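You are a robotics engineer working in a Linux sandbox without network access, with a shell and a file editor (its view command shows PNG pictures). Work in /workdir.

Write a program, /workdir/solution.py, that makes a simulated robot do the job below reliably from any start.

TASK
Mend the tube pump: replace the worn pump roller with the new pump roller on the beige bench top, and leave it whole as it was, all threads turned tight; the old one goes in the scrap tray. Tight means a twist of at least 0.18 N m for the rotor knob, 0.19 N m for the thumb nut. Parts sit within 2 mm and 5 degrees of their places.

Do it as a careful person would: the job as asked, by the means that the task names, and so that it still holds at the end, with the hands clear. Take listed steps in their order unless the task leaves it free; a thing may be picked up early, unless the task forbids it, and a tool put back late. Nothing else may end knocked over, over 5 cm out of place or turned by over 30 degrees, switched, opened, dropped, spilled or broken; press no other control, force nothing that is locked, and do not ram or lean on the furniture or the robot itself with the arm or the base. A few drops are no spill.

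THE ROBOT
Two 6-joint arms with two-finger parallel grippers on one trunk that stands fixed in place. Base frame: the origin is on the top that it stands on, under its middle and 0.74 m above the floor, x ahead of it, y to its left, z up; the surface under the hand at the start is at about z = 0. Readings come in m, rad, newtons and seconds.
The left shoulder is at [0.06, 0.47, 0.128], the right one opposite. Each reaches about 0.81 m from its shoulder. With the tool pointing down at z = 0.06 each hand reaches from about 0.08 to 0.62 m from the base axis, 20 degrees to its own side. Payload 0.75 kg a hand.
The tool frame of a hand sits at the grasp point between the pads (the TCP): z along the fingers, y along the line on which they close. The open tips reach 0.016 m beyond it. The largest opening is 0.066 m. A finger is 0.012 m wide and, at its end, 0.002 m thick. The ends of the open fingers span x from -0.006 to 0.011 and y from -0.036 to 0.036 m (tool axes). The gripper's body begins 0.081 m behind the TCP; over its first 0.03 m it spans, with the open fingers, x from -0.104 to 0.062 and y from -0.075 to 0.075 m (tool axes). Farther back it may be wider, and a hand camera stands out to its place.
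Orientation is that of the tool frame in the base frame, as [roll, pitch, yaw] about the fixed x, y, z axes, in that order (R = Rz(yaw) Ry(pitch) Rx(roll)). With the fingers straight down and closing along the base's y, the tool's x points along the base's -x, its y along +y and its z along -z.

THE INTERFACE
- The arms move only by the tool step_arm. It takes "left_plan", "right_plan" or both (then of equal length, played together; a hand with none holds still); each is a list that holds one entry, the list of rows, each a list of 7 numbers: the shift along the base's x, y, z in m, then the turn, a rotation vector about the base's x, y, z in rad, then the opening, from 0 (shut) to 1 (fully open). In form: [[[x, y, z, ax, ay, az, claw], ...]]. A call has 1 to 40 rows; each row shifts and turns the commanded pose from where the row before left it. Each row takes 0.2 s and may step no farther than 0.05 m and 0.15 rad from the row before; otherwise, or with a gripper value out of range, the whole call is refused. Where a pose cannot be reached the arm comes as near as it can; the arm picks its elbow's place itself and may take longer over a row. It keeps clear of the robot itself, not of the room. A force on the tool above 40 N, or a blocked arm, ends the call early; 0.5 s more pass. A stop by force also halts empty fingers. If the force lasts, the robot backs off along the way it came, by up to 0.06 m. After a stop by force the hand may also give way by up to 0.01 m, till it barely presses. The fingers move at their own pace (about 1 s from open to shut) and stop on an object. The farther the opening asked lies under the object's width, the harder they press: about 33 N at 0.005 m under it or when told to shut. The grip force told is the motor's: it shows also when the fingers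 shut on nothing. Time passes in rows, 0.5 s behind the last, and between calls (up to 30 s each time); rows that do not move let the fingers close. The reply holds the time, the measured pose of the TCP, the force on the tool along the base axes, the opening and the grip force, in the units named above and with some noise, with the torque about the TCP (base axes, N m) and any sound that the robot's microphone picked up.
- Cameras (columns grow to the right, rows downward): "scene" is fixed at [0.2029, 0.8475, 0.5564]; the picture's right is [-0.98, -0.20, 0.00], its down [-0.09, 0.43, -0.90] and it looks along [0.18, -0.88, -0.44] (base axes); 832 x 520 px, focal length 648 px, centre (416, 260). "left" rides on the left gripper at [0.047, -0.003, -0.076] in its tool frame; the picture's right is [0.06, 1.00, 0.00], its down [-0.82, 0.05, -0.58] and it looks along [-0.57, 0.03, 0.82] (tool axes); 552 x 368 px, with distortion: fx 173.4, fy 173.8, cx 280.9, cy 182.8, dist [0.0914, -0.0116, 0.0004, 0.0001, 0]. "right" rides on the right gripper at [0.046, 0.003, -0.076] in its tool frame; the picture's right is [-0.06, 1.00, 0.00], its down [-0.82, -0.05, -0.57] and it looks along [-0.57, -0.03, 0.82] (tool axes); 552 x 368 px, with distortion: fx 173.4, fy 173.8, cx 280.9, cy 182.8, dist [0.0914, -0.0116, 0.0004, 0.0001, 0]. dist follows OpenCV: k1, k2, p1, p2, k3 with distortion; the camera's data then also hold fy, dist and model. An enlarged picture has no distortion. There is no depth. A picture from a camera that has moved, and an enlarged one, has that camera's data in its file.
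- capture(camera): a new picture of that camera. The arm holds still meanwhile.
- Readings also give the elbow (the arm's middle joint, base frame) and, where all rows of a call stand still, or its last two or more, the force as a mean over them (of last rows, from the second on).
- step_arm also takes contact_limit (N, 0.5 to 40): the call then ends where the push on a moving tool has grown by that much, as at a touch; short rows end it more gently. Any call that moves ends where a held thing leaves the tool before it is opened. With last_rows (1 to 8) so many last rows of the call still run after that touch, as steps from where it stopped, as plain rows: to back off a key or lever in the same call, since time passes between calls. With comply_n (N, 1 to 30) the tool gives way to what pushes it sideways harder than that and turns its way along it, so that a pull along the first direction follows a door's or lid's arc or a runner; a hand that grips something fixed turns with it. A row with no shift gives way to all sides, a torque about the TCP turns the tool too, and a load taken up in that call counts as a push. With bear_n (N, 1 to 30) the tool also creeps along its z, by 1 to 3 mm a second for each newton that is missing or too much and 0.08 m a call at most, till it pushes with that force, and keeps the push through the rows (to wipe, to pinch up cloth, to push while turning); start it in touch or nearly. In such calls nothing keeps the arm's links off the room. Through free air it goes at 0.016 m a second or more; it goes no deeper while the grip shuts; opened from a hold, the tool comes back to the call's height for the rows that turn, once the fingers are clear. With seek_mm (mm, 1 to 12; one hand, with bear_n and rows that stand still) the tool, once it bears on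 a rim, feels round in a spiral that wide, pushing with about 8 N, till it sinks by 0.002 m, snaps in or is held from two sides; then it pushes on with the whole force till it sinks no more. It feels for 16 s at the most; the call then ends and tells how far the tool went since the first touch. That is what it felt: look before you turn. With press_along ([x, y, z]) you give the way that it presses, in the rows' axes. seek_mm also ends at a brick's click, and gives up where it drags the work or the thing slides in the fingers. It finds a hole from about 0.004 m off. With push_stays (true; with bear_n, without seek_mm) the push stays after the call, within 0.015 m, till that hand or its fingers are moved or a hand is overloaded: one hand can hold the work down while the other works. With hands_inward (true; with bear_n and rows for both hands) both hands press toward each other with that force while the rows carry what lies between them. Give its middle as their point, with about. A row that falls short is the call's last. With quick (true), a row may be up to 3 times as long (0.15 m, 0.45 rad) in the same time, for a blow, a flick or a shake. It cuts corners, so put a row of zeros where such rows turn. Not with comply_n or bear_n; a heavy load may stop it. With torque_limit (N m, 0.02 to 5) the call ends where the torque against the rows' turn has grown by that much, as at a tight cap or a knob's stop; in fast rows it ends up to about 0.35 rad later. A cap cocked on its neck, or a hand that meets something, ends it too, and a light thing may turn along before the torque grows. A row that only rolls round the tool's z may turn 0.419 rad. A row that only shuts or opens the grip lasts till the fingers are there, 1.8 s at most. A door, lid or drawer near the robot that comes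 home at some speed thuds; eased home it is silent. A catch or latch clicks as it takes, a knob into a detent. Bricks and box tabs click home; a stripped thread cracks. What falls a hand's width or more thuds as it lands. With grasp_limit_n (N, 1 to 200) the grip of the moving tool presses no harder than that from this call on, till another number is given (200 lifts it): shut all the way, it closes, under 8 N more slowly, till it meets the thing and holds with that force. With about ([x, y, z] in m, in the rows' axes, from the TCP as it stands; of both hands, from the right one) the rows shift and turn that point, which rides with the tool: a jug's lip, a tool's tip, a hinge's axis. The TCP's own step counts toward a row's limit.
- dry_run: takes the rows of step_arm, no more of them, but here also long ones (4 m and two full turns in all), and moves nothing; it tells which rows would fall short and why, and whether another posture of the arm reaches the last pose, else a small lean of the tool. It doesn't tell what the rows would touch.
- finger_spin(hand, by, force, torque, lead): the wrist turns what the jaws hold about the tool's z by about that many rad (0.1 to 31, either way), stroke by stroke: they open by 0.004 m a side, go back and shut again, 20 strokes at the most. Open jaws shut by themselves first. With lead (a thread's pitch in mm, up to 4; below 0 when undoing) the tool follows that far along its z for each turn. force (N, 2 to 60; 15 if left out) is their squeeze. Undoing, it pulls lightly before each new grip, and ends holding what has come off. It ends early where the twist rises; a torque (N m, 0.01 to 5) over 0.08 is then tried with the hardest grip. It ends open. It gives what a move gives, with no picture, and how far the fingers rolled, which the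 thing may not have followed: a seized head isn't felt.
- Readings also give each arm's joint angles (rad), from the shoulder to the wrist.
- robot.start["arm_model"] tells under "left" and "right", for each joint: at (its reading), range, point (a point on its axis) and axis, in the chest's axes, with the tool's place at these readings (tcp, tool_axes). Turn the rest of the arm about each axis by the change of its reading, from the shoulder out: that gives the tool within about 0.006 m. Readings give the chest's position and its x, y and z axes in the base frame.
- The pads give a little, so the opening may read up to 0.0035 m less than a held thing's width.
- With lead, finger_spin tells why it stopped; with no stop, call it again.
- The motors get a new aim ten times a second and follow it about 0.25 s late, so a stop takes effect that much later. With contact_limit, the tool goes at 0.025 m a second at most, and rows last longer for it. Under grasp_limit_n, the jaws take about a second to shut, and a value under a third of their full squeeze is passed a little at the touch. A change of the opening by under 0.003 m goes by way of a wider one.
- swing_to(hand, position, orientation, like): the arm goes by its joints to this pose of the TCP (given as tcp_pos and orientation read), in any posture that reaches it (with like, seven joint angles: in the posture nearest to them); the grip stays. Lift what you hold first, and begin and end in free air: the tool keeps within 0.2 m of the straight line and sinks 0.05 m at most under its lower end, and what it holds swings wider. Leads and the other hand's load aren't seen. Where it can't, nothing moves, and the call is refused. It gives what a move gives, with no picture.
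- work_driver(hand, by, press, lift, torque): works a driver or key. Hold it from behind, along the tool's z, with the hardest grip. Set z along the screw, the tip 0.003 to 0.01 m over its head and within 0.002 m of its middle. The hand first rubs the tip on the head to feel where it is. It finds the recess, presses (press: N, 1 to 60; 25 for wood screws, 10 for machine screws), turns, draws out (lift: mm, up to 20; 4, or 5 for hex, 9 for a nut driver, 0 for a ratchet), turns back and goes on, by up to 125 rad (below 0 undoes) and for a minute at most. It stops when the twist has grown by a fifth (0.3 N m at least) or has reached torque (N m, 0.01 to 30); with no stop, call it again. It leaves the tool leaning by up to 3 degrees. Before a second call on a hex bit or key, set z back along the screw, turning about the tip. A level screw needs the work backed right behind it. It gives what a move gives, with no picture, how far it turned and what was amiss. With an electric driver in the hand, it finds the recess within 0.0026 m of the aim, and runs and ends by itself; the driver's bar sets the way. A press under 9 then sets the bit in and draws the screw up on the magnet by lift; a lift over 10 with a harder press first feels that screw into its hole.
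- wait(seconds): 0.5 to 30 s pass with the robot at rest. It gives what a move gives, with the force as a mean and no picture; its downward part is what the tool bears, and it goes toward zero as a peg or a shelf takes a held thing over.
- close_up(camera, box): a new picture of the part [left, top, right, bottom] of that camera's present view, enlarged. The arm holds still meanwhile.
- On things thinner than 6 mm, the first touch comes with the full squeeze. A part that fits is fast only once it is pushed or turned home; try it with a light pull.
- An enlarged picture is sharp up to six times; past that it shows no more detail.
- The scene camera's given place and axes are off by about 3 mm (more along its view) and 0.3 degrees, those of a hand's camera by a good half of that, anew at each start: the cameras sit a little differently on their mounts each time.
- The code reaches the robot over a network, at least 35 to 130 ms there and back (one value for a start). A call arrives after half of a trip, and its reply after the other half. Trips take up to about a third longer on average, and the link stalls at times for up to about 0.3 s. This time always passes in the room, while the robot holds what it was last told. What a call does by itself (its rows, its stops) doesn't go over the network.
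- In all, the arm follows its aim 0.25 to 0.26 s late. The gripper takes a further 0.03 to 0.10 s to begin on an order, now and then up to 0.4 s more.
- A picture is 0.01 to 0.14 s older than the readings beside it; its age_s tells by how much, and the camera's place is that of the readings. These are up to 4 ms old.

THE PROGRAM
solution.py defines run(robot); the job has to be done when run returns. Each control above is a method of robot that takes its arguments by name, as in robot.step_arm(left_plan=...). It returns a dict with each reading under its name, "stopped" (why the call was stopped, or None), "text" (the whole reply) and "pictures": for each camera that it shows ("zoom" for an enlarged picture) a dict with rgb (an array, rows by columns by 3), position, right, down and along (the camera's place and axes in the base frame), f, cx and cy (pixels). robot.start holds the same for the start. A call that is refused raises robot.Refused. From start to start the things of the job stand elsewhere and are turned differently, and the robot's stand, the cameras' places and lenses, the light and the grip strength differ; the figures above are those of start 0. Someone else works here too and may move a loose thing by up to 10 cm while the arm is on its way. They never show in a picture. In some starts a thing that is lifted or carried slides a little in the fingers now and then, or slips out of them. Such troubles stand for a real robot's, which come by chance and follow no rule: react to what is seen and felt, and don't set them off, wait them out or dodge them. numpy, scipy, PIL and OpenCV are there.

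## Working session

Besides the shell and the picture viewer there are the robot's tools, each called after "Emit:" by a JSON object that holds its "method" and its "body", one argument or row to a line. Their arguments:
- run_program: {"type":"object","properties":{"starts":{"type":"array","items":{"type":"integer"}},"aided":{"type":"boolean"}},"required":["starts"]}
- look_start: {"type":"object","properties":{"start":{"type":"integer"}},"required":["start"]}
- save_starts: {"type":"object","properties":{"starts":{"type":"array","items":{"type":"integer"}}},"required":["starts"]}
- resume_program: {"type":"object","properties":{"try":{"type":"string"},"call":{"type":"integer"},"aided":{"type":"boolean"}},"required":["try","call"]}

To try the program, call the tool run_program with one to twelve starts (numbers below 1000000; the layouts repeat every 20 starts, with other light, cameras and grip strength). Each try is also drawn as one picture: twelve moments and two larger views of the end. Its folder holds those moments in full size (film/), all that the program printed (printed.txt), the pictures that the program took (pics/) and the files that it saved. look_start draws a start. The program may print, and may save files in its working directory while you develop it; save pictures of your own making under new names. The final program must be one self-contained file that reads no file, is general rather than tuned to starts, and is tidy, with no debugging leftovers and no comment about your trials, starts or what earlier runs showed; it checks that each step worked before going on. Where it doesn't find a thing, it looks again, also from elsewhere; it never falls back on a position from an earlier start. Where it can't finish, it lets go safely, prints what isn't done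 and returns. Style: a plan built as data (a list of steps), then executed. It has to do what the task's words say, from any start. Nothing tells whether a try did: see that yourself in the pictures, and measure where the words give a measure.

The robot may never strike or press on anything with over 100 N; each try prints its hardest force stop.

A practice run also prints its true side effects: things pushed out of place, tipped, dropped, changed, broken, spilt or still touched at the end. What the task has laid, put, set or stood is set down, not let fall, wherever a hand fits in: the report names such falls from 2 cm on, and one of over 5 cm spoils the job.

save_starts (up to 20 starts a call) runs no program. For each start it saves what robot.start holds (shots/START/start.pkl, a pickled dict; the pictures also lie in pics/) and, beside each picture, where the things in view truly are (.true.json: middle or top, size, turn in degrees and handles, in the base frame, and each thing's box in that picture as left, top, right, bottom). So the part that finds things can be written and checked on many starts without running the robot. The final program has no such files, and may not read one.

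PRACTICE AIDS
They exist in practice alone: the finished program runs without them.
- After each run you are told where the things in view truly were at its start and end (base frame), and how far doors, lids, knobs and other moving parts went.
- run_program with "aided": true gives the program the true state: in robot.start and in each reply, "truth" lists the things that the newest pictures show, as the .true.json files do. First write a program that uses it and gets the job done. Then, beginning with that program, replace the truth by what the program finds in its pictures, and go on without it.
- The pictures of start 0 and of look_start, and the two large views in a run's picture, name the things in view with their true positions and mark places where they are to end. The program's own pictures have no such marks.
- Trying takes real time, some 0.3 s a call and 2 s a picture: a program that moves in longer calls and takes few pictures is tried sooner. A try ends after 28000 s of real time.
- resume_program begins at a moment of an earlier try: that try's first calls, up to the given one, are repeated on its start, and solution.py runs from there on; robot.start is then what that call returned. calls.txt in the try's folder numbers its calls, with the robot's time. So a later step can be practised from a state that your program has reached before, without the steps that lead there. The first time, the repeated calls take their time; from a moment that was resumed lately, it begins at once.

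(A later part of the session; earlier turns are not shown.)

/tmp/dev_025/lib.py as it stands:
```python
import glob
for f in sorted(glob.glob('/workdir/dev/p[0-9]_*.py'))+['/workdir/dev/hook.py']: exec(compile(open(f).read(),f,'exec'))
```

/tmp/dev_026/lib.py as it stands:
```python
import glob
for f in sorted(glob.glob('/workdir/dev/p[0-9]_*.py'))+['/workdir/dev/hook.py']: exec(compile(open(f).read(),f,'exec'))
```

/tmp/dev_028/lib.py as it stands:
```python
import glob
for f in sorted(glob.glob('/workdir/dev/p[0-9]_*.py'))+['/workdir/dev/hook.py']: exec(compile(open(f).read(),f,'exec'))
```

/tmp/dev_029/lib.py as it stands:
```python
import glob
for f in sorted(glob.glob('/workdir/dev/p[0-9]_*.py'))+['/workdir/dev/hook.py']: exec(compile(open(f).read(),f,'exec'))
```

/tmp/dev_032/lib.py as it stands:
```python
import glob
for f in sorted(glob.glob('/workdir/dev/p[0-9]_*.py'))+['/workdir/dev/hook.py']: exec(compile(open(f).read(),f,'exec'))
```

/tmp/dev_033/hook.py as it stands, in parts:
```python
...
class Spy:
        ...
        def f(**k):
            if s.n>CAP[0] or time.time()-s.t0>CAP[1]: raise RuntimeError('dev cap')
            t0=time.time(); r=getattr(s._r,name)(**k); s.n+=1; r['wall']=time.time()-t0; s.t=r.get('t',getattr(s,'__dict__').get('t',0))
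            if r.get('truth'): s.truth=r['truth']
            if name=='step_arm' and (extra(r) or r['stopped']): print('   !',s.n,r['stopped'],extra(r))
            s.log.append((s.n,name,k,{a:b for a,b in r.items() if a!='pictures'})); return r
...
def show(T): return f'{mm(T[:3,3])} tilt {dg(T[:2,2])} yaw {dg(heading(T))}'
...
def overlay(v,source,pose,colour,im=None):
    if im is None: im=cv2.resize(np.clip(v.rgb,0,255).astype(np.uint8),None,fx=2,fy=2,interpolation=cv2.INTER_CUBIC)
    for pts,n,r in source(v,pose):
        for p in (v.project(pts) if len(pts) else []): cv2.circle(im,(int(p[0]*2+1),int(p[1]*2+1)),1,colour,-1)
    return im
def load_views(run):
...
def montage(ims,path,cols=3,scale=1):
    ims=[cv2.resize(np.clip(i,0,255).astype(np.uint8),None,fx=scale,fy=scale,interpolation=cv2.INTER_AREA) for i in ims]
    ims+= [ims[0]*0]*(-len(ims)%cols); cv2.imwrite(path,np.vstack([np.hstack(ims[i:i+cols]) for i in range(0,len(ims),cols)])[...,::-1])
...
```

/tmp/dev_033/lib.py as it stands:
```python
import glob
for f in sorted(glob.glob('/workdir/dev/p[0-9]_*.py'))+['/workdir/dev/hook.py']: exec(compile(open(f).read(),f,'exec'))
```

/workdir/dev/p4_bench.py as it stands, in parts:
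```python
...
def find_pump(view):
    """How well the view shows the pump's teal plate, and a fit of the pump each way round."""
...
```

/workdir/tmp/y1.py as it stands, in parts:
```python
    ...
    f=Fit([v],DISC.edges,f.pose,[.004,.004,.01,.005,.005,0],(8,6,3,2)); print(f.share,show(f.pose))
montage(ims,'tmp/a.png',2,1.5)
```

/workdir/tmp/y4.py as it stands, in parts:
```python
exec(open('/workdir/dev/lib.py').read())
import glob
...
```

Emit:
{"method": "run_program", "body": {
  "starts": [340,341,342,343,344,345,346,347,348,349,350,358]
}}

```text
start 340: the program ran to its end; ended at 1305 s after 1070 calls; force stops 0; side effects: none; picture: runs/034_start340/film.png
truly, at the start (base frame, m): pump roller middle [0.416, -0.091, 0.011], turned 25.0 degrees; pump roller middle [0.329, 0.034, 0.087], turned -90.0 degrees; rotor disc middle [0.32, 0.05, 0.105], turned -90.0 degrees; pump guard middle [0.32, 0.05, 0.124], turned -90.0 degrees; rotor knob middle [0.32, 0.05, 0.122], turned -90.0 degrees; thumb nut middle [0.32, 0.1, 0.134], turned -90.0 degrees; thumb nut middle [0.32, 0.0, 0.134], turned -90.0 degrees; worn pump roller middle [0.302, 0.05, 0.087], turned -90.0 degrees; pump scrap top [0.279, -0.145, 0.004], turned -84.0 degrees; pump drive middle [0.32, 0.05, 0.06], turned -90.0 degrees; scrap tray middle [0.279, -0.145, 0.014], turned -84.0 degrees; leaflet middle [0.529, 0.193, 0.133], turned -99.0 degrees; pinion middle [0.28, -0.41, 0.011], turned -88.0 degrees
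truly, at the end (base frame, m): pump roller middle [0.301, 0.049, 0.087], turned -5.0 degrees; pump roller middle [0.328, 0.033, 0.087], turned -90.0 degrees; rotor disc middle [0.319, 0.049, 0.105], turned -90.0 degrees; pump guard middle [0.319, 0.048, 0.124], turned -90.0 degrees; rotor knob middle [0.319, 0.049, 0.122], turned 125.0 degrees; thumb nut middle [0.319, 0.099, 0.134], turned 53.0 degrees; thumb nut middle [0.319, -0.001, 0.134], turned -61.0 degrees; worn pump roller middle [0.283, -0.142, 0.015], turned -100.0 degrees; pump scrap top [0.279, -0.145, 0.004], turned -84.0 degrees; pinion middle [0.28, -0.41, 0.011], turned -88.0 degrees; scrap tray middle [0.279, -0.145, 0.014], turned -84.0 degrees; clamp finger middle [0.4, -0.45, 0.018], turned -96.0 degrees; pump drive middle [0.319, 0.049, 0.06], turned -90.0 degrees
calls | 1070 | t | 1305 | The pump is mended.
was left 0.07/0.05; was right 0.08/0.02; was knob 0.09/0.01; now knob 0.28/0.03; now left 0.31/0.03; now right 0.27/0.03

start 341: the program ran to its end; ended at 1561 s after 1190 calls; force stops 0; side effects: none; picture: runs/034_start341/film.png
truly, at the start (base frame, m): pump roller middle [0.237, 0.035, 0.011], turned -130.0 degrees; pump roller middle [0.379, -0.016, 0.087], turned -90.0 degrees; rotor disc middle [0.37, 0.0, 0.105], turned -90.0 degrees; pump guard middle [0.37, 0.0, 0.124], turned -90.0 degrees; rotor knob middle [0.37, 0.0, 0.122], turned -90.0 degrees; thumb nut middle [0.37, 0.05, 0.134], turned -90.0 degrees; thumb nut middle [0.37, -0.05, 0.134], turned -90.0 degrees; worn pump roller middle [0.351, 0.0, 0.087], turned -90.0 degrees; pump scrap top [0.314, -0.197, 0.004], turned -128.0 degrees; pump drive middle [0.37, 0.0, 0.06], turned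 -90.0 degrees; scrap tray middle [0.314, -0.197, 0.014], turned -128.0 degrees; leaflet middle [0.568, 0.123, 0.133], turned -95.0 degrees; pinion middle [0.33, -0.46, 0.011], turned -88.0 degrees
truly, at the end (base frame, m): pump roller middle [0.353, -0.002, 0.087], turned -146.0 degrees; pump roller middle [0.379, -0.019, 0.087], turned -92.0 degrees; rotor disc middle [0.371, -0.002, 0.105], turned -92.0 degrees; pump guard middle [0.37, -0.003, 0.124], turned -92.0 degrees; rotor knob middle [0.371, -0.003, 0.122], turned -10.0 degrees; thumb nut middle [0.373, 0.047, 0.134], turned 33.0 degrees; thumb nut middle [0.369, -0.053, 0.134], turned 50.0 degrees; worn pump roller middle [0.314, -0.201, 0.015], turned -96.0 degrees; pump scrap top [0.314, -0.197, 0.004], turned -128.0 degrees; scrap tray middle [0.314, -0.197, 0.014], turned -128.0 degrees
calls | 1190 | t | 1561 | Trouble: stopped in row 10 (right hand): the held thing left the tool; the commanded pose is now the measured  | Trouble: stopped in row 10 (right hand): the held thing left the tool; the commanded pose is now the measured  | The pump is mended.
was left 0.09/0.02; was right 0.07/0.04; was knob 0.08/0.03; now knob 0.27/0.07; now left 0.31/0.03; now right 0.27/0.06

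start 342: the program ran to its end; ended at 271 s after 195 calls; force stops 0; side effects: none; picture: runs/034_start342/film.png
truly, at the start (base frame, m): pump roller middle [0.235, 0.22, 0.011], turned 25.0 degrees; pump roller middle [0.279, 0.016, 0.087], turned -90.0 degrees; rotor disc middle [0.27, 0.0, 0.105], turned -90.0 degrees; pump guard middle [0.27, 0.0, 0.124], turned -90.0 degrees; rotor knob middle [0.27, 0.0, 0.122], turned -90.0 degrees; thumb nut middle [0.27, 0.05, 0.134], turned -90.0 degrees; thumb nut middle [0.27, -0.05, 0.134], turned -90.0 degrees; worn pump roller middle [0.251, 0.0, 0.087], turned -90.0 degrees; pump scrap top [0.383, -0.194, 0.004], turned -59.0 degrees; pump drive middle [0.27, 0.0, 0.06], turned -90.0 degrees; leaflet middle [0.492, 0.118, 0.133], turned -86.0 degrees; scrap tray middle [0.383, -0.194, 0.014], turned -59.0 degrees
truly, at the end (base frame, m): pump roller middle [0.235, 0.22, 0.011], turned 25.0 degrees; pump roller middle [0.279, -0.016, 0.087], turned -90.0 degrees; pump roller middle [0.279, 0.016, 0.087], turned -90.0 degrees; rotor disc middle [0.27, 0.0, 0.105], turned -90.0 degrees; pump guard middle [0.27, 0.0, 0.124], turned -90.0 degrees; rotor knob middle [0.27, 0.0, 0.122], turned -90.0 degrees; thumb nut middle [0.27, 0.05, 0.134], turned -90.0 degrees; thumb nut middle [0.27, -0.05, 0.134], turned -90.0 degrees; worn pump roller middle [0.251, 0.0, 0.087], turned -90.0 degrees; pump scrap top [0.383, -0.194, 0.004], turned -59.0 degrees; pinion middle [0.23, -0.46, 0.011], turned -88.0 degrees; clamp finger middle [0.35, -0.5, 0.018], turned -96.0 degrees; scrap tray middle [0.383, -0.194, 0.014], turned -59.0 degrees
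calls | 195 | t | 271 | Trouble: the pump was not found | Trouble: the pump was not found | Trouble: the pump was not found | Trouble: the pump was not found | Trouble: the pump was not found | Trouble: the pump was not found | Not done: look round; take off left nut; take off right nut; take off guard; take off knob; take off disc; scr

start 343: the program ran to its end; ended at 1717 s after 1234 calls; force stops 0; side effects: none; picture: runs/034_start343/film.png
truly, at the start (base frame, m): pump roller middle [0.116, 0.02, 0.011], turned 171.0 degrees; pump roller middle [0.329, 0.034, 0.087], turned -90.0 degrees; pump roller middle [0.329, 0.066, 0.087], turned -90.0 degrees; rotor disc middle [0.32, 0.05, 0.105], turned -90.0 degrees; pump guard middle [0.32, 0.05, 0.124], turned -90.0 degrees; rotor knob middle [0.32, 0.05, 0.122], turned -90.0 degrees; thumb nut middle [0.32, 0.1, 0.134], turned -90.0 degrees; thumb nut middle [0.32, 0.0, 0.134], turned -90.0 degrees; worn pump roller middle [0.302, 0.05, 0.087], turned -90.0 degrees; pump scrap top [0.47, -0.157, 0.004], turned -75.0 degrees; pump drive middle [0.32, 0.05, 0.06], turned -90.0 degrees; leaflet middle [0.527, 0.187, 0.133], turned -83.0 degrees; scrap tray middle [0.47, -0.157, 0.014], turned -75.0 degrees; pinion middle [0.28, -0.41, 0.011], turned -88.0 degrees
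truly, at the end (base frame, m): pump roller middle [0.302, 0.05, 0.087], turned -16.0 degrees; pump roller middle [0.33, 0.034, 0.087], turned -90.0 degrees; pump roller middle [0.329, 0.066, 0.087], turned -90.0 degrees; rotor disc middle [0.32, 0.05, 0.105], turned -90.0 degrees; pump guard middle [0.32, 0.051, 0.124], turned -89.0 degrees; rotor knob middle [0.32, 0.05, 0.122], turned 60.0 degrees; thumb nut middle [0.32, 0.1, 0.134], turned 123.0 degrees; thumb nut middle [0.321, 0.0, 0.134], turned 35.0 degrees; worn pump roller middle [0.474, -0.153, 0.015], turned -75.0 degrees; pinion middle [0.28, -0.41, 0.011], turned -88.0 degrees; clamp finger middle [0.4, -0.45, 0.018], turned -96.0 degrees; pump drive middle [0.32, 0.05, 0.06], turned -90.0 degrees
calls | 1234 | t | 1717 | Trouble: stopped in row 12 (left hand): the held thing left the tool; the commanded pose is now the measured o | Trouble: stopped in row 8 (left hand): the held thing left the tool; the commanded pose is now the measured on | The pump is mended.
was left 0.07/0.03; was right 0.10/0.05; was knob 0.11/0.05; now knob 0.28/0.05; now left 0.30/0.04; now right 0.23/0.03

start 344: the program ran to its end; ended at 1406 s after 1140 calls; force stops 0; side effects: none; picture: runs/034_start344/film.png
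truly, at the start (base frame, m): pump roller middle [0.123, 0.098, 0.011], turned 138.0 degrees; pump roller middle [0.329, 0.016, 0.087], turned -90.0 degrees; rotor disc middle [0.32, 0.0, 0.105], turned -90.0 degrees; pump guard middle [0.32, 0.0, 0.124], turned -90.0 degrees; rotor knob middle [0.32, 0.0, 0.122], turned -90.0 degrees; thumb nut middle [0.32, 0.05, 0.134], turned -90.0 degrees; thumb nut middle [0.32, -0.05, 0.134], turned -90.0 degrees; worn pump roller middle [0.301, 0.0, 0.087], turned -90.0 degrees; pump scrap top [0.243, -0.187, 0.004], turned -71.0 degrees; pump drive middle [0.32, 0.0, 0.06], turned -90.0 degrees; scrap tray middle [0.243, -0.187, 0.014], turned -71.0 degrees; leaflet middle [0.517, 0.004, 0.133], turned -90.0 degrees
truly, at the end (base frame, m): pump roller middle [0.302, -0.001, 0.087], turned -145.0 degrees; pump roller middle [0.329, -0.017, 0.087], turned -91.0 degrees; pump roller middle [0.33, 0.015, 0.087], turned -91.0 degrees; rotor disc middle [0.32, -0.001, 0.105], turned -90.0 degrees; pump guard middle [0.32, -0.001, 0.124], turned -91.0 degrees; rotor knob middle [0.32, -0.001, 0.122], turned -129.0 degrees; thumb nut middle [0.321, 0.049, 0.134], turned 121.0 degrees; thumb nut middle [0.32, -0.051, 0.134], turned 72.0 degrees; worn pump roller middle [0.245, -0.183, 0.015], turned -36.0 degrees; pump scrap top [0.243, -0.187, 0.004], turned -71.0 degrees; pinion middle [0.28, -0.46, 0.011], turned -88.0 degrees; scrap tray middle [0.243, -0.187, 0.014], turned -71.0 degrees; clamp finger middle [0.4, -0.5, 0.018], turned -96.0 degrees
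calls | 1140 | t | 1406 | Trouble: the guard is not where it was | The pump is mended.
was left 0.07/0.02; was right 0.09/0.03; was knob 0.11/0.02; now knob 0.27/0.05; now left 0.29/0.05; now right 0.29/0.04

start 345: the program ran to its end; ended at 1315 s after 1074 calls; force stops 0; side effects: none; picture: runs/034_start345/film.png
truly, at the start (base frame, m): pump roller middle [0.285, 0.039, 0.011], turned 176.0 degrees; pump roller middle [0.209, 0.097, 0.087], turned -135.0 degrees; rotor disc middle [0.191, 0.092, 0.105], turned -135.0 degrees; pump guard middle [0.191, 0.092, 0.124], turned -135.0 degrees; rotor knob middle [0.191, 0.092, 0.122], turned -135.0 degrees; thumb nut middle [0.226, 0.127, 0.134], turned -135.0 degrees; thumb nut middle [0.156, 0.057, 0.134], turned -135.0 degrees; worn pump roller middle [0.178, 0.105, 0.087], turned -135.0 degrees; pump drive middle [0.191, 0.092, 0.06], turned -135.0 degrees; leaflet middle [0.43, -0.011, 0.133], turned -133.0 degrees; leaflet middle [0.577, -0.294, 0.133], turned 45.0 degrees; clamp finger middle [0.581, -0.595, 0.018], turned 45.0 degrees
truly, at the end (base frame, m): pump roller middle [0.172, 0.111, 0.087], turned -5.0 degrees; pump roller middle [0.18, 0.08, 0.087], turned -136.0 degrees; pump roller middle [0.203, 0.102, 0.087], turned -136.0 degrees; rotor disc middle [0.185, 0.098, 0.105], turned -135.0 degrees; pump guard middle [0.185, 0.097, 0.124], turned -136.0 degrees; rotor knob middle [0.185, 0.098, 0.122], turned -108.0 degrees; thumb nut middle [0.221, 0.133, 0.134], turned 0.0 degrees; thumb nut middle [0.149, 0.063, 0.134], turned 8.0 degrees; worn pump roller middle [0.025, -0.132, 0.015], turned -118.0 degrees; pump drive middle [0.185, 0.098, 0.06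], turned -136.0 degrees; scrap tray middle [0.026, -0.132, 0.014], turned -143.0 degrees; clamp finger middle [-0.106, -0.318, 0.018], turned -141.0 degrees
calls | 1074 | t | 1315 | The pump is mended.
was left 0.09/0.02; was right 0.07/0.02; was knob 0.07/0.04; now knob 0.31/0.00; now left 0.31/0.04; now right 0.27/0.03

start 346: the program ran to its end; ended at 1642 s after 1254 calls; force stops 0; side effects: none; picture: runs/034_start346/film.png
truly, at the start (base frame, m): pump roller middle [0.336, 0.129, 0.011], turned -48.0 degrees; pump roller middle [0.379, 0.016, 0.087], turned -90.0 degrees; rotor disc middle [0.37, 0.0, 0.105], turned -90.0 degrees; pump guard middle [0.37, 0.0, 0.124], turned -90.0 degrees; rotor knob middle [0.37, 0.0, 0.122], turned -90.0 degrees; thumb nut middle [0.37, 0.05, 0.134], turned -90.0 degrees; thumb nut middle [0.37, -0.05, 0.134], turned -90.0 degrees; worn pump roller middle [0.351, 0.0, 0.087], turned -90.0 degrees; pump scrap top [0.328, -0.194, 0.004], turned -95.0 degrees; scrap tray middle [0.328, -0.194, 0.014], turned -95.0 degrees; pump drive middle [0.37, 0.0, 0.06], turned -90.0 degrees; leaflet middle [0.6, 0.02, 0.133], turned -85.0 degrees; pinion middle [0.33, -0.46, 0.011], turned -88.0 degrees
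truly, at the end (base frame, m): pump roller middle [0.362, 0.009, 0.087], turned -116.0 degrees; pump roller middle [0.392, -0.002, 0.087], turned -80.0 degrees; pump roller middle [0.387, 0.029, 0.087], turned -80.0 degrees; rotor disc middle [0.38, 0.012, 0.105], turned -81.0 degrees; pump guard middle [0.38, 0.013, 0.124], turned -80.0 degrees; rotor knob middle [0.38, 0.012, 0.122], turned 66.0 degrees; thumb nut middle [0.372, 0.061, 0.134], turned 142.0 degrees; thumb nut middle [0.388, -0.037, 0.134], turned 77.0 degrees; worn pump roller middle [0.332, -0.195, 0.015], turned -125.0 degrees; pump scrap top [0.328, -0.194, 0.004], turned -95.0 degrees; pinion middle [0.33, -0.46, 0.011], turned -88.0 degrees; scrap tray middle [0.328, -0.194, 0.014], turned -95.0 degrees
calls | 1254 | t | 1642 | Trouble: stopped in row 24 (left hand): the held thing left the tool; the commanded pose is now the measured o | Trouble: the left nut is not where it was | The pump is mended.
was left 0.07/0.03; was right 0.08/0.03; was knob 0.08/0.04; now knob 0.32/0.04; now left 0.29/0.04; now right 0.31/0.03

start 347: the program ran to its end; ended at 1504 s after 1225 calls; force stops 0; side effects: none; picture: runs/034_start347/film.png
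truly, at the start (base frame, m): pump roller middle [0.328, -0.094, 0.011], turned 26.0 degrees; pump roller middle [0.329, 0.034, 0.087], turned -90.0 degrees; rotor disc middle [0.32, 0.05, 0.105], turned -90.0 degrees; pump guard middle [0.32, 0.05, 0.124], turned -90.0 degrees; rotor knob middle [0.32, 0.05, 0.122], turned -90.0 degrees; thumb nut middle [0.32, 0.1, 0.134], turned -90.0 degrees; thumb nut middle [0.32, 0.0, 0.134], turned -90.0 degrees; worn pump roller middle [0.302, 0.05, 0.087], turned -90.0 degrees; pump scrap top [0.364, -0.204, 0.004], turned -108.0 degrees; pump drive middle [0.32, 0.05, 0.06], turned -90.0 degrees; scrap tray middle [0.364, -0.204, 0.014], turned -108.0 degrees; leaflet middle [0.552, 0.183, 0.133], turned -86.0 degrees; pinion middle [0.28, -0.41, 0.011], turned -88.0 degrees; clamp finger middle [0.4, -0.45, 0.018], turned -96.0 degrees
truly, at the end (base frame, m): pump roller middle [0.302, 0.035, 0.087], turned -77.0 degrees; pump roller middle [0.324, 0.012, 0.087], turned -106.0 degrees; rotor disc middle [0.32, 0.03, 0.105], turned -106.0 degrees; pump guard middle [0.32, 0.03, 0.124], turned -106.0 degrees; rotor knob middle [0.32, 0.03, 0.122], turned 41.0 degrees; thumb nut middle [0.334, 0.078, 0.134], turned 36.0 degrees; thumb nut middle [0.306, -0.018, 0.134], turned 28.0 degrees; worn pump roller middle [0.368, -0.203, 0.015], turned -136.0 degrees; pump scrap top [0.364, -0.204, 0.004], turned -108.0 degrees; pinion middle [0.28, -0.41, 0.011], turned -88.0 degrees; clamp finger middle [0.4, -0.45, 0.018], turned -96.0 degrees; scrap tray middle [0.364, -0.204, 0.014], turned -108.0 degrees
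calls | 1225 | t | 1504 | Trouble: the pump is not where it was | The pump is mended.
was left 0.07/0.04; was right 0.07/0.03; was knob 0.10/0.05; now knob 0.28/0.02; now left 0.28/0.03; now right 0.27/0.02

start 348: the program ran to its end; ended at 1412 s after 1079 calls; force stops 0; side effects: none; picture: runs/034_start348/film.png
truly, at the start (base frame, m): pump roller middle [0.279, 0.242, 0.011], turned 77.0 degrees; pump roller middle [0.279, -0.016, 0.087], turned -90.0 degrees; rotor disc middle [0.27, 0.0, 0.105], turned -90.0 degrees; pump guard middle [0.27, 0.0, 0.124], turned -90.0 degrees; rotor knob middle [0.27, 0.0, 0.122], turned -90.0 degrees; thumb nut middle [0.27, 0.05, 0.134], turned -90.0 degrees; thumb nut middle [0.27, -0.05, 0.134], turned -90.0 degrees; worn pump roller middle [0.251, 0.0, 0.087], turned -90.0 degrees; pump scrap top [0.355, -0.248, 0.004], turned -87.0 degrees; pump drive middle [0.27, 0.0, 0.06], turned -90.0 degrees; leaflet middle [0.477, 0.07, 0.133], turned -93.0 degrees; scrap tray middle [0.355, -0.248, 0.014], turned -87.0 degrees
truly, at the end (base frame, m): pump roller middle [0.256, 0.002, 0.087], turned 122.0 degrees; pump roller middle [0.285, -0.013, 0.087], turned -88.0 degrees; rotor disc middle [0.274, 0.002, 0.105], turned -88.0 degrees; pump guard middle [0.275, 0.003, 0.124], turned -88.0 degrees; rotor knob middle [0.275, 0.002, 0.122], turned 114.0 degrees; thumb nut middle [0.273, 0.052, 0.134], turned 120.0 degrees; thumb nut middle [0.276, -0.048, 0.134], turned 132.0 degrees; worn pump roller middle [0.355, -0.244, 0.015], turned -75.0 degrees; pump scrap top [0.355, -0.248, 0.004], turned -87.0 degrees; pinion middle [0.23, -0.46, 0.011], turned -88.0 degrees; scrap tray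 middle [0.355, -0.248, 0.014], turned -87.0 degrees
calls | 1079 | t | 1412 | The pump is mended.
was left 0.11/0.04; was right 0.07/0.03; was knob 0.10/0.04; now knob 0.31/0.03; now left 0.31/0.05; now right 0.34/0.02

start 349: the program ran to its end; ended at 1430 s after 1190 calls; force stops 0; side effects: none; picture: runs/034_start349/film.png
truly, at the start (base frame, m): pump roller middle [0.213, 0.203, 0.011], turned -107.0 degrees; pump roller middle [0.329, 0.034, 0.087], turned -90.0 degrees; rotor disc middle [0.32, 0.05, 0.105], turned -90.0 degrees; pump guard middle [0.32, 0.05, 0.124], turned -90.0 degrees; rotor knob middle [0.32, 0.05, 0.122], turned -90.0 degrees; thumb nut middle [0.32, 0.1, 0.134], turned -90.0 degrees; thumb nut middle [0.32, 0.0, 0.134], turned -90.0 degrees; worn pump roller middle [0.302, 0.05, 0.087], turned -90.0 degrees; pump scrap top [0.462, -0.148, 0.004], turned -100.0 degrees; pump drive middle [0.32, 0.05, 0.06], turned -90.0 degrees; leaflet middle [0.549, 0.153, 0.133], turned -93.0 degrees; scrap tray middle [0.462, -0.148, 0.014], turned -100.0 degrees; pinion middle [0.28, -0.41, 0.011], turned -88.0 degrees
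truly, at the end (base frame, m): pump roller middle [0.302, 0.047, 0.087], turned -51.0 degrees; pump roller middle [0.329, 0.03, 0.087], turned -92.0 degrees; rotor disc middle [0.32, 0.046, 0.105], turned -92.0 degrees; pump guard middle [0.32, 0.046, 0.124], turned -92.0 degrees; rotor knob middle [0.32, 0.047, 0.122], turned 57.0 degrees; thumb nut middle [0.322, 0.096, 0.134], turned -141.0 degrees; thumb nut middle [0.318, -0.003, 0.134], turned 21.0 degrees; worn pump roller middle [0.469, -0.145, 0.015], turned -97.0 degrees; pump scrap top [0.462, -0.147, 0.004], turned -100.0 degrees; pinion middle [0.28, -0.41, 0.011], turned -88.0 degrees; clamp finger middle [0.4, -0.45, 0.018], turned -96.0 degrees; pump drive middle [0.32, 0.047, 0.06], turned -92.0 degrees
calls | 1190 | t | 1430 | Trouble: the hand has strayed from the right nut | The pump is mended.
was left 0.08/0.04; was right 0.08/0.02; was knob 0.08/0.04; now knob 0.31/0.04; now left 0.27/0.04; now right 0.30/0.06

start 350: the program ran to its end; ended at 1318 s after 1050 calls; force stops 0; side effects: none; picture: runs/034_start350/film.png
truly, at the start (base frame, m): pump roller middle [0.23, 0.203, 0.011], turned -136.0 degrees; pump roller middle [0.379, -0.016, 0.087], turned -90.0 degrees; pump roller middle [0.379, 0.016, 0.087], turned -90.0 degrees; rotor disc middle [0.37, 0.0, 0.105], turned -90.0 degrees; pump guard middle [0.37, 0.0, 0.124], turned -90.0 degrees; rotor knob middle [0.37, 0.0, 0.122], turned -90.0 degrees; thumb nut middle [0.37, 0.05, 0.134], turned -90.0 degrees; thumb nut middle [0.37, -0.05, 0.134], turned -90.0 degrees; worn pump roller middle [0.351, 0.0, 0.087], turned -90.0 degrees; pump scrap top [0.336, -0.172, 0.004], turned -53.0 degrees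; pump drive middle [0.37, 0.0, 0.06], turned -90.0 degrees; scrap tray middle [0.336, -0.172, 0.014], turned -53.0 degrees; leaflet middle [0.556, 0.106, 0.133], turned -91.0 degrees
truly, at the end (base frame, m): pump roller middle [0.358, 0.01, 0.087], turned -66.0 degrees; pump roller middle [0.388, -0.001, 0.087], turned -80.0 degrees; pump roller middle [0.383, 0.03, 0.087], turned -80.0 degrees; rotor disc middle [0.376, 0.013, 0.105], turned -81.0 degrees; pump guard middle [0.376, 0.013, 0.124], turned -80.0 degrees; rotor knob middle [0.376, 0.013, 0.122], turned 90.0 degrees; thumb nut middle [0.368, 0.062, 0.134], turned 63.0 degrees; thumb nut middle [0.385, -0.036, 0.134], turned 70.0 degrees; worn pump roller middle [0.335, -0.174, 0.015], turned -25.0 degrees; pump scrap top [0.336, -0.172, 0.004], turned -53.0 degrees; scrap tray middle [0.336, -0.172, 0.014], turned -53.0 degrees
calls | 1050 | t | 1318 | The pump is mended.
was left 0.08/0.03; was right 0.09/0.02; was knob 0.12/0.05; now knob 0.31/0.02; now left 0.29/0.05; now right 0.24/0.01

start 358: the program ran to its end; ended at 1449 s after 1157 calls; force stops 0; side effects: none; picture: runs/034_start358/film.png
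truly, at the start (base frame, m): pump roller middle [0.272, 0.177, 0.011], turned 57.0 degrees; pump roller middle [0.379, 0.034, 0.087], turned -90.0 degrees; rotor disc middle [0.37, 0.05, 0.105], turned -90.0 degrees; pump guard middle [0.37, 0.05, 0.124], turned -90.0 degrees; rotor knob middle [0.37, 0.05, 0.122], turned -90.0 degrees; thumb nut middle [0.37, 0.1, 0.134], turned -90.0 degrees; thumb nut middle [0.37, 0.0, 0.134], turned -90.0 degrees; worn pump roller middle [0.352, 0.05, 0.087], turned -90.0 degrees; pump scrap top [0.404, -0.157, 0.004], turned -109.0 degrees; pump drive middle [0.37, 0.05, 0.06], turned -90.0 degrees; scrap tray middle [0.404, -0.157, 0.014], turned -109.0 degrees; leaflet middle [0.586, 0.063, 0.133], turned -93.0 degrees; pinion middle [0.33, -0.41, 0.011], turned -88.0 degrees
truly, at the end (base frame, m): pump roller middle [0.348, 0.052, 0.087], turned 132.0 degrees; pump roller middle [0.375, 0.035, 0.087], turned -92.0 degrees; rotor disc middle [0.367, 0.052, 0.105], turned -92.0 degrees; pump guard middle [0.367, 0.051, 0.124], turned -92.0 degrees; rotor knob middle [0.367, 0.051, 0.122], turned 47.0 degrees; thumb nut middle [0.369, 0.101, 0.134], turned 46.0 degrees; thumb nut middle [0.365, 0.001, 0.134], turned -34.0 degrees; worn pump roller middle [0.406, -0.157, 0.015], turned -110.0 degrees; pump scrap top [0.404, -0.157, 0.004], turned -109.0 degrees; pinion middle [0.33, -0.41, 0.011], turned -88.0 degrees; clamp finger middle [0.45, -0.45, 0.018], turned -96.0 degrees; scrap tray middle [0.404, -0.157, 0.014], turned -109.0 degrees
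calls | 1157 | t | 1449 | Trouble: the hand has strayed from the right nut | Trouble: stopped in row 7 (left hand): the arm was blocked (hand on something outside); the commanded pose is  | The pump is mended.
was left 0.09/0.03; was right 0.09/0.03; was knob 0.12/0.03; now knob 0.30/0.04; now left 0.28/0.02; now right 0.30/0.08
```

```bash
cd /workdir; head -30 runs/034_start342/trace.txt | cut -c1-160; cat > tmp/y5.py <<'E'
exec(open('/workdir/dev/lib.py').read())
vs=load_views('runs/034_start342'); print(len(vs))
ims=[]
for i,v in enumerate(vs[:14]):
    m,fits=find_pump(v); print(i,v.side,round(v.focal),'gains',v.gains.round(2),'match %.2f'%m,[(f.count,round(f.share,2),show(f.pose)) for f in fits])
    if i in (3,4,8,10,11,12,13,9,7):
        im=overlay(v,pump_edges,max(fits,key=lambda f:f.count).pose,(255,0,0)); cv2.putText(im,str(i),(10,50),0,1.8,(255,255,0),3); ims.append(cv2.resize(im,(1104,744)))
montage(ims,'tmp/a.png',3,.5)
E
python3 tmp/y5.py
```

```text
===== look_round
      v0 calibrate_mount 0.88/84 moved [3.7, 0.8, -0.8] [-0.0, -0.0, 0.0]
      v5 calibrate_mount 0.91/87 moved [2.2, 0.1, -2.1] [-0.0, -0.0, 0.0]
[0-31 t44] look_round() RAISED Trouble the pump was not found
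Trouble: the pump was not found
[31-33 t48] free_hands() 
===== look_round
      v14 calibrate_mount 0.91/87 moved [-0.0, 0.0, 0.0] [-0.0, -0.0, 0.0]
      v19 calibrate_mount 0.85/82 moved [0.0, -0.0, 0.0] [-0.0, -0.0, 0.0]
[33-63 t89] look_round() RAISED Trouble the pump was not found
Trouble: the pump was not found
[63-65 t92] free_hands() 
===== look_round
      v28 calibrate_mount 0.91/87 moved [0.0, -0.0, -0.0] [-0.0, -0.0, 0.0]
      v33 calibrate_mount 0.02/2 moved [2.4, -4.3, -0.4] [0.0, 0.0, 0.0]
[65-95 t132] look_round() RAISED Trouble the pump was not found
Trouble: the pump was not found
[95-97 t135] free_hands() 
===== look_round
      v42 calibrate_mount 0.91/87 moved [-0.0, 0.0, 0.0] [-0.0, -0.0, 0.0]
      v47 calibrate_mount 0.02/2 moved [2.4, -4.3, -0.4] [0.0, 0.0, 0.0]
[97-127 t176] look_round() RAISED Trouble the pump was not found
Trouble: the pump was not found
[127-129 t179] free_hands() 
===== look_round
      v56 calibrate_mount 0.90/86 moved [0.0, 0.0, -0.0] [-0.0, -0.0, 0.0]
      v61 calibrate_mount 0.02/2 moved [2.4, -4.3, -0.4] [0.0, 0.0, 0.0]
[129-159 t220] look_round() RAISED Trouble the pump was not found
Trouble: the pump was not found
[159-161 t224] free_hands() 
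84
0 right 499 gains [1. 1. 1.] match 0.18 [(0, 0.0, '[307.2, -170.2, 0.0] tilt [0.0, 0.0] yaw 25.0'), (0, 0.0, '[308.8, -173.8, 0.0] tilt [0.0, 0.0] yaw -155.0')]
1 right 190 gains [1. 1. 1.] match 0.22 [(7, 0.47, '[505.4, -14.1, 3.1] tilt [0.5, 0.3] yaw 24.6'), (6, 0.32, '[507.1, -17.7, 3.0] tilt [0.5, 0.3] yaw -155.5')]
2 right 190 gains [1. 1. 1.] match 0.33 [(72, 0.63, '[260.8, -5.4, 0.1] tilt [-0.2, 0.2] yaw 92.9'), (83, 0.68, '[264.8, -5.5, 0.3] tilt [-0.2, 0.4] yaw -87.1')]
3 right 190 gains [1. 1. 1.] match 0.31 [(26, 0.74, '[263.5, 1.1, 2.2] tilt [-0.4, 0.3] yaw 92.7'), (41, 0.71, '[266.4, 0.2, 3.1] tilt [0.3, 0.8] yaw -87.5')]
4 right 190 gains [1. 1. 1.] match 0.22 [(0, 0.0, '[210.0, -352.3, 0.0] tilt [0.0, 0.0] yaw 100.0'), (0, 0.0, '[214.0, -351.7, 0.0] tilt [0.0, 0.0] yaw -80.0')]
5 left 517 gains [1. 1. 1.] match 0.17 [(0, 0.0, '[299.3, 178.1, 0.1] tilt [-0.0, 0.0] yaw 155.0'), (0, 0.0, '[300.9, 181.7, 0.1] tilt [-0.0, 0.0] yaw -25.0')]
6 left 190 gains [1. 1. 1.] match 0.30 [(15, 0.21, '[534.6, 163.4, 1.4] tilt [0.2, -0.2] yaw 12.5'), (11, 0.15, '[528.3, 168.5, 3.1] tilt [-1.0, 1.3] yaw -165.2')]
7 left 190 gains [1. 1. 1.] match 0.59 [(72, 0.67, '[281.6, 1.3, -2.6] tilt [-2.0, -0.4] yaw 90.1'), (98, 0.87, '[285.2, 1.5, -2.2] tilt [-1.8, -0.5] yaw -89.8')]
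8 left 190 gains [1. 1. 1.] match 0.29 [(29, 0.97, '[280.0, -4.4, 4.2] tilt [0.2, 0.6] yaw 90.1'), (47, 0.89, '[284.8, -5.0, 3.6] tilt [-0.3, 0.4] yaw -89.8')]
9 left 190 gains [1. 1. 1.] match 0.32 [(15, 0.33, '[478.8, 16.6, 1.2] tilt [0.4, -0.4] yaw 74.9'), (15, 0.32, '[481.1, 15.5, 1.9] tilt [0.2, -0.9] yaw -106.0')]
10 left 428 gains [1.74 1.82 1.74] match 0.50 [(109, 0.6, '[297.7, 12.3, -12.9] tilt [-3.0, -0.1] yaw -0.5'), (117, 0.57, '[297.8, 8.4, -13.0] tilt [-3.0, -0.2] yaw 179.5')]
11 left 315 gains [1.74 1.82 1.74] match 0.45 [(56, 0.24, '[257.5, -4.0, 2.3] tilt [-2.2, -1.4] yaw 89.4'), (64, 0.27, '[264.7, -6.8, 0.9] tilt [-2.3, 1.3] yaw -90.7')]
12 right 430 gains [1.12 1.13 1.13] match 0.43 [(145, 0.7, '[266.3, 1.7, 1.8] tilt [-0.5, 0.1] yaw 93.2'), (200, 0.79, '[270.2, 1.5, 2.2] tilt [-0.5, 0.4] yaw -86.8')]
13 right 310 gains [1.12 1.13 1.13] match 0.42 [(118, 0.55, '[266.5, 0.4, 1.6] tilt [-0.5, 0.0] yaw 93.3'), (167, 0.73, '[270.7, -0.1, 2.2] tilt [-0.7, 0.8] yaw -86.9')]
```

View /workdir/tmp/a.png

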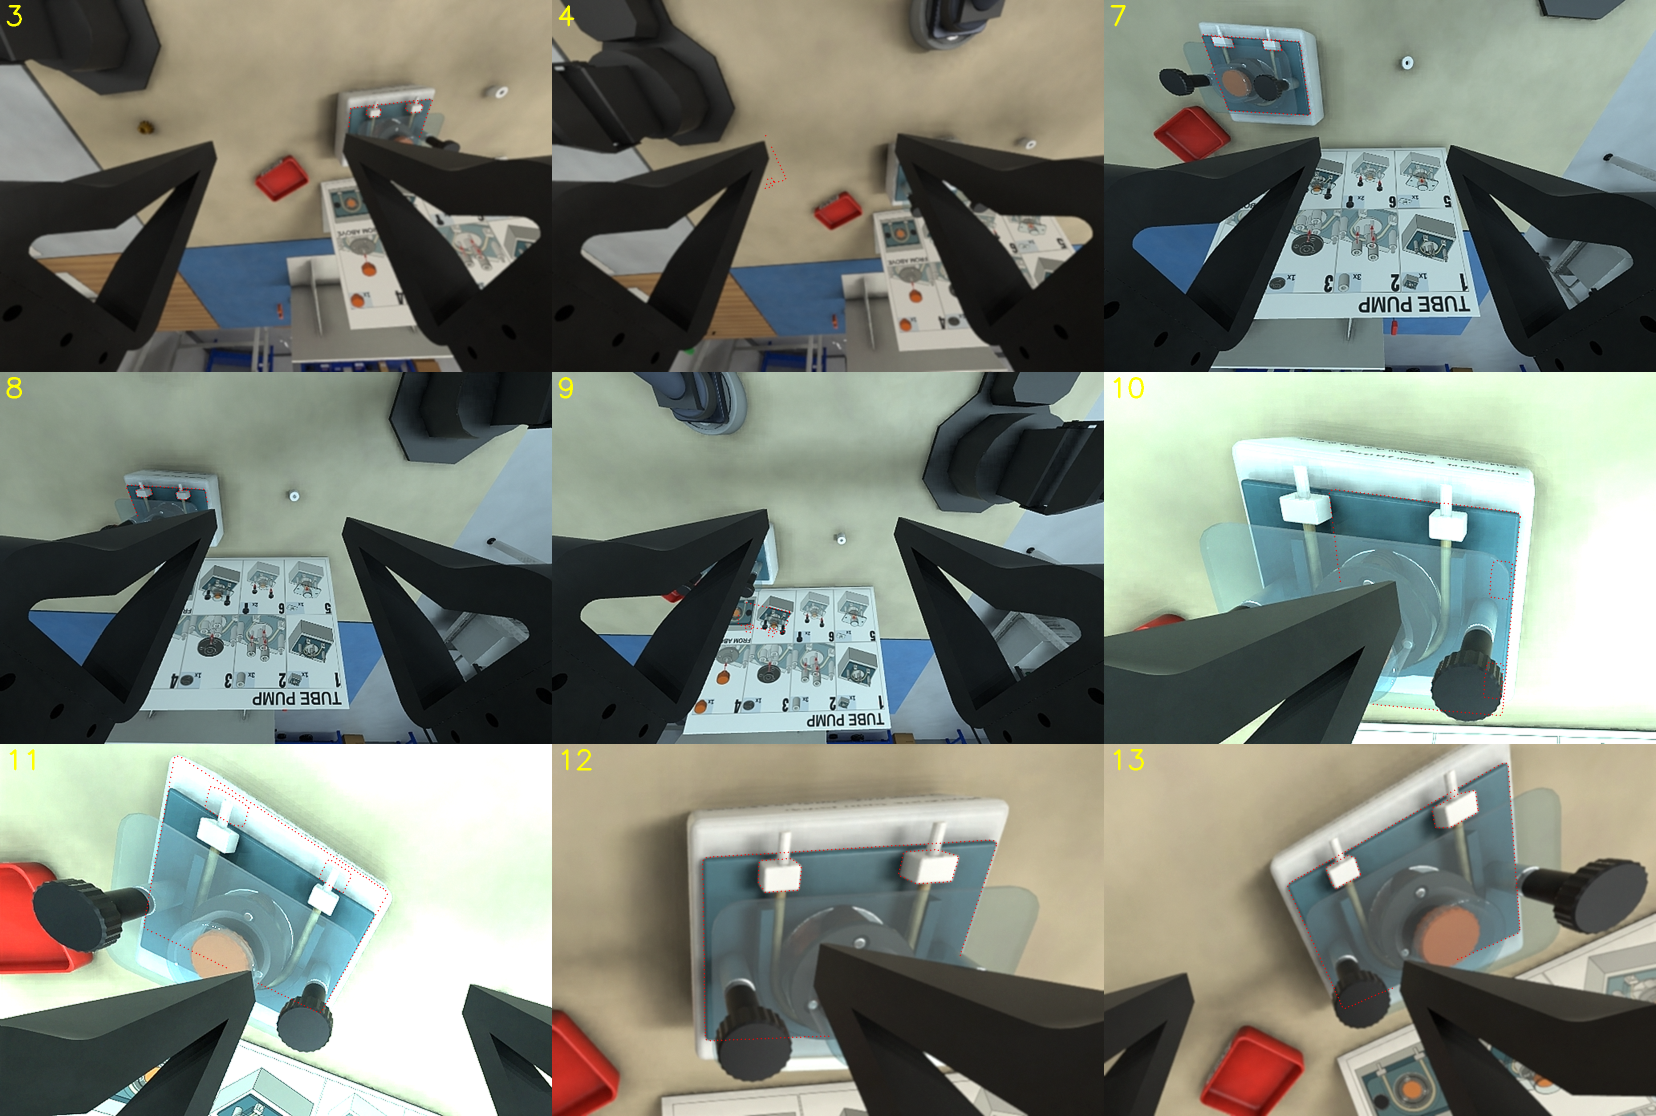

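Emit:
{"method": "save_starts", "body": {
  "starts": [400,401,402,403,404,405,406,407,408,409,410,411,412,413,414,415,416,417,418,419]
}}

```text
shots/400: start.pkl, pics/000_scene.true.json, pics/000_right.true.json, pics/000_left.true.json
shots/401: start.pkl, pics/000_scene.true.json, pics/000_right.true.json, pics/000_left.true.json
shots/402: start.pkl, pics/000_scene.true.json, pics/000_right.true.json, pics/000_left.true.json
shots/403: start.pkl, pics/000_scene.true.json, pics/000_right.true.json, pics/000_left.true.json
shots/404: start.pkl, pics/000_scene.true.json, pics/000_right.true.json, pics/000_left.true.json
shots/405: start.pkl, pics/000_scene.true.json, pics/000_right.true.json, pics/000_left.true.json
shots/406: start.pkl, pics/000_scene.true.json, pics/000_right.true.json, pics/000_left.true.json
shots/407: start.pkl, pics/000_scene.true.json, pics/000_right.true.json, pics/000_left.true.json
shots/408: start.pkl, pics/000_scene.true.json, pics/000_right.true.json, pics/000_left.true.json
shots/409: start.pkl, pics/000_scene.true.json, pics/000_right.true.json, pics/000_left.true.json
shots/410: start.pkl, pics/000_scene.true.json, pics/000_right.true.json, pics/000_left.true.json
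shots/411: start.pkl, pics/000_scene.true.json, pics/000_right.true.json, pics/000_left.true.json
shots/412: start.pkl, pics/000_scene.true.json, pics/000_right.true.json, pics/000_left.true.json
shots/413: start.pkl, pics/000_scene.true.json, pics/000_right.true.json, pics/000_left.true.json
shots/414: start.pkl, pics/000_scene.true.json, pics/000_right.true.json, pics/000_left.true.json
shots/415: start.pkl, pics/000_scene.true.json, pics/000_right.true.json, pics/000_left.true.json
shots/416: start.pkl, pics/000_scene.true.json, pics/000_right.true.json, pics/000_left.true.json
shots/417: start.pkl, pics/000_scene.true.json, pics/000_right.true.json, pics/000_left.true.json
shots/418: start.pkl, pics/000_scene.true.json, pics/000_right.true.json, pics/000_left.true.json
shots/419: start.pkl, pics/000_scene.true.json, pics/000_right.true.json, pics/000_left.true.json
```

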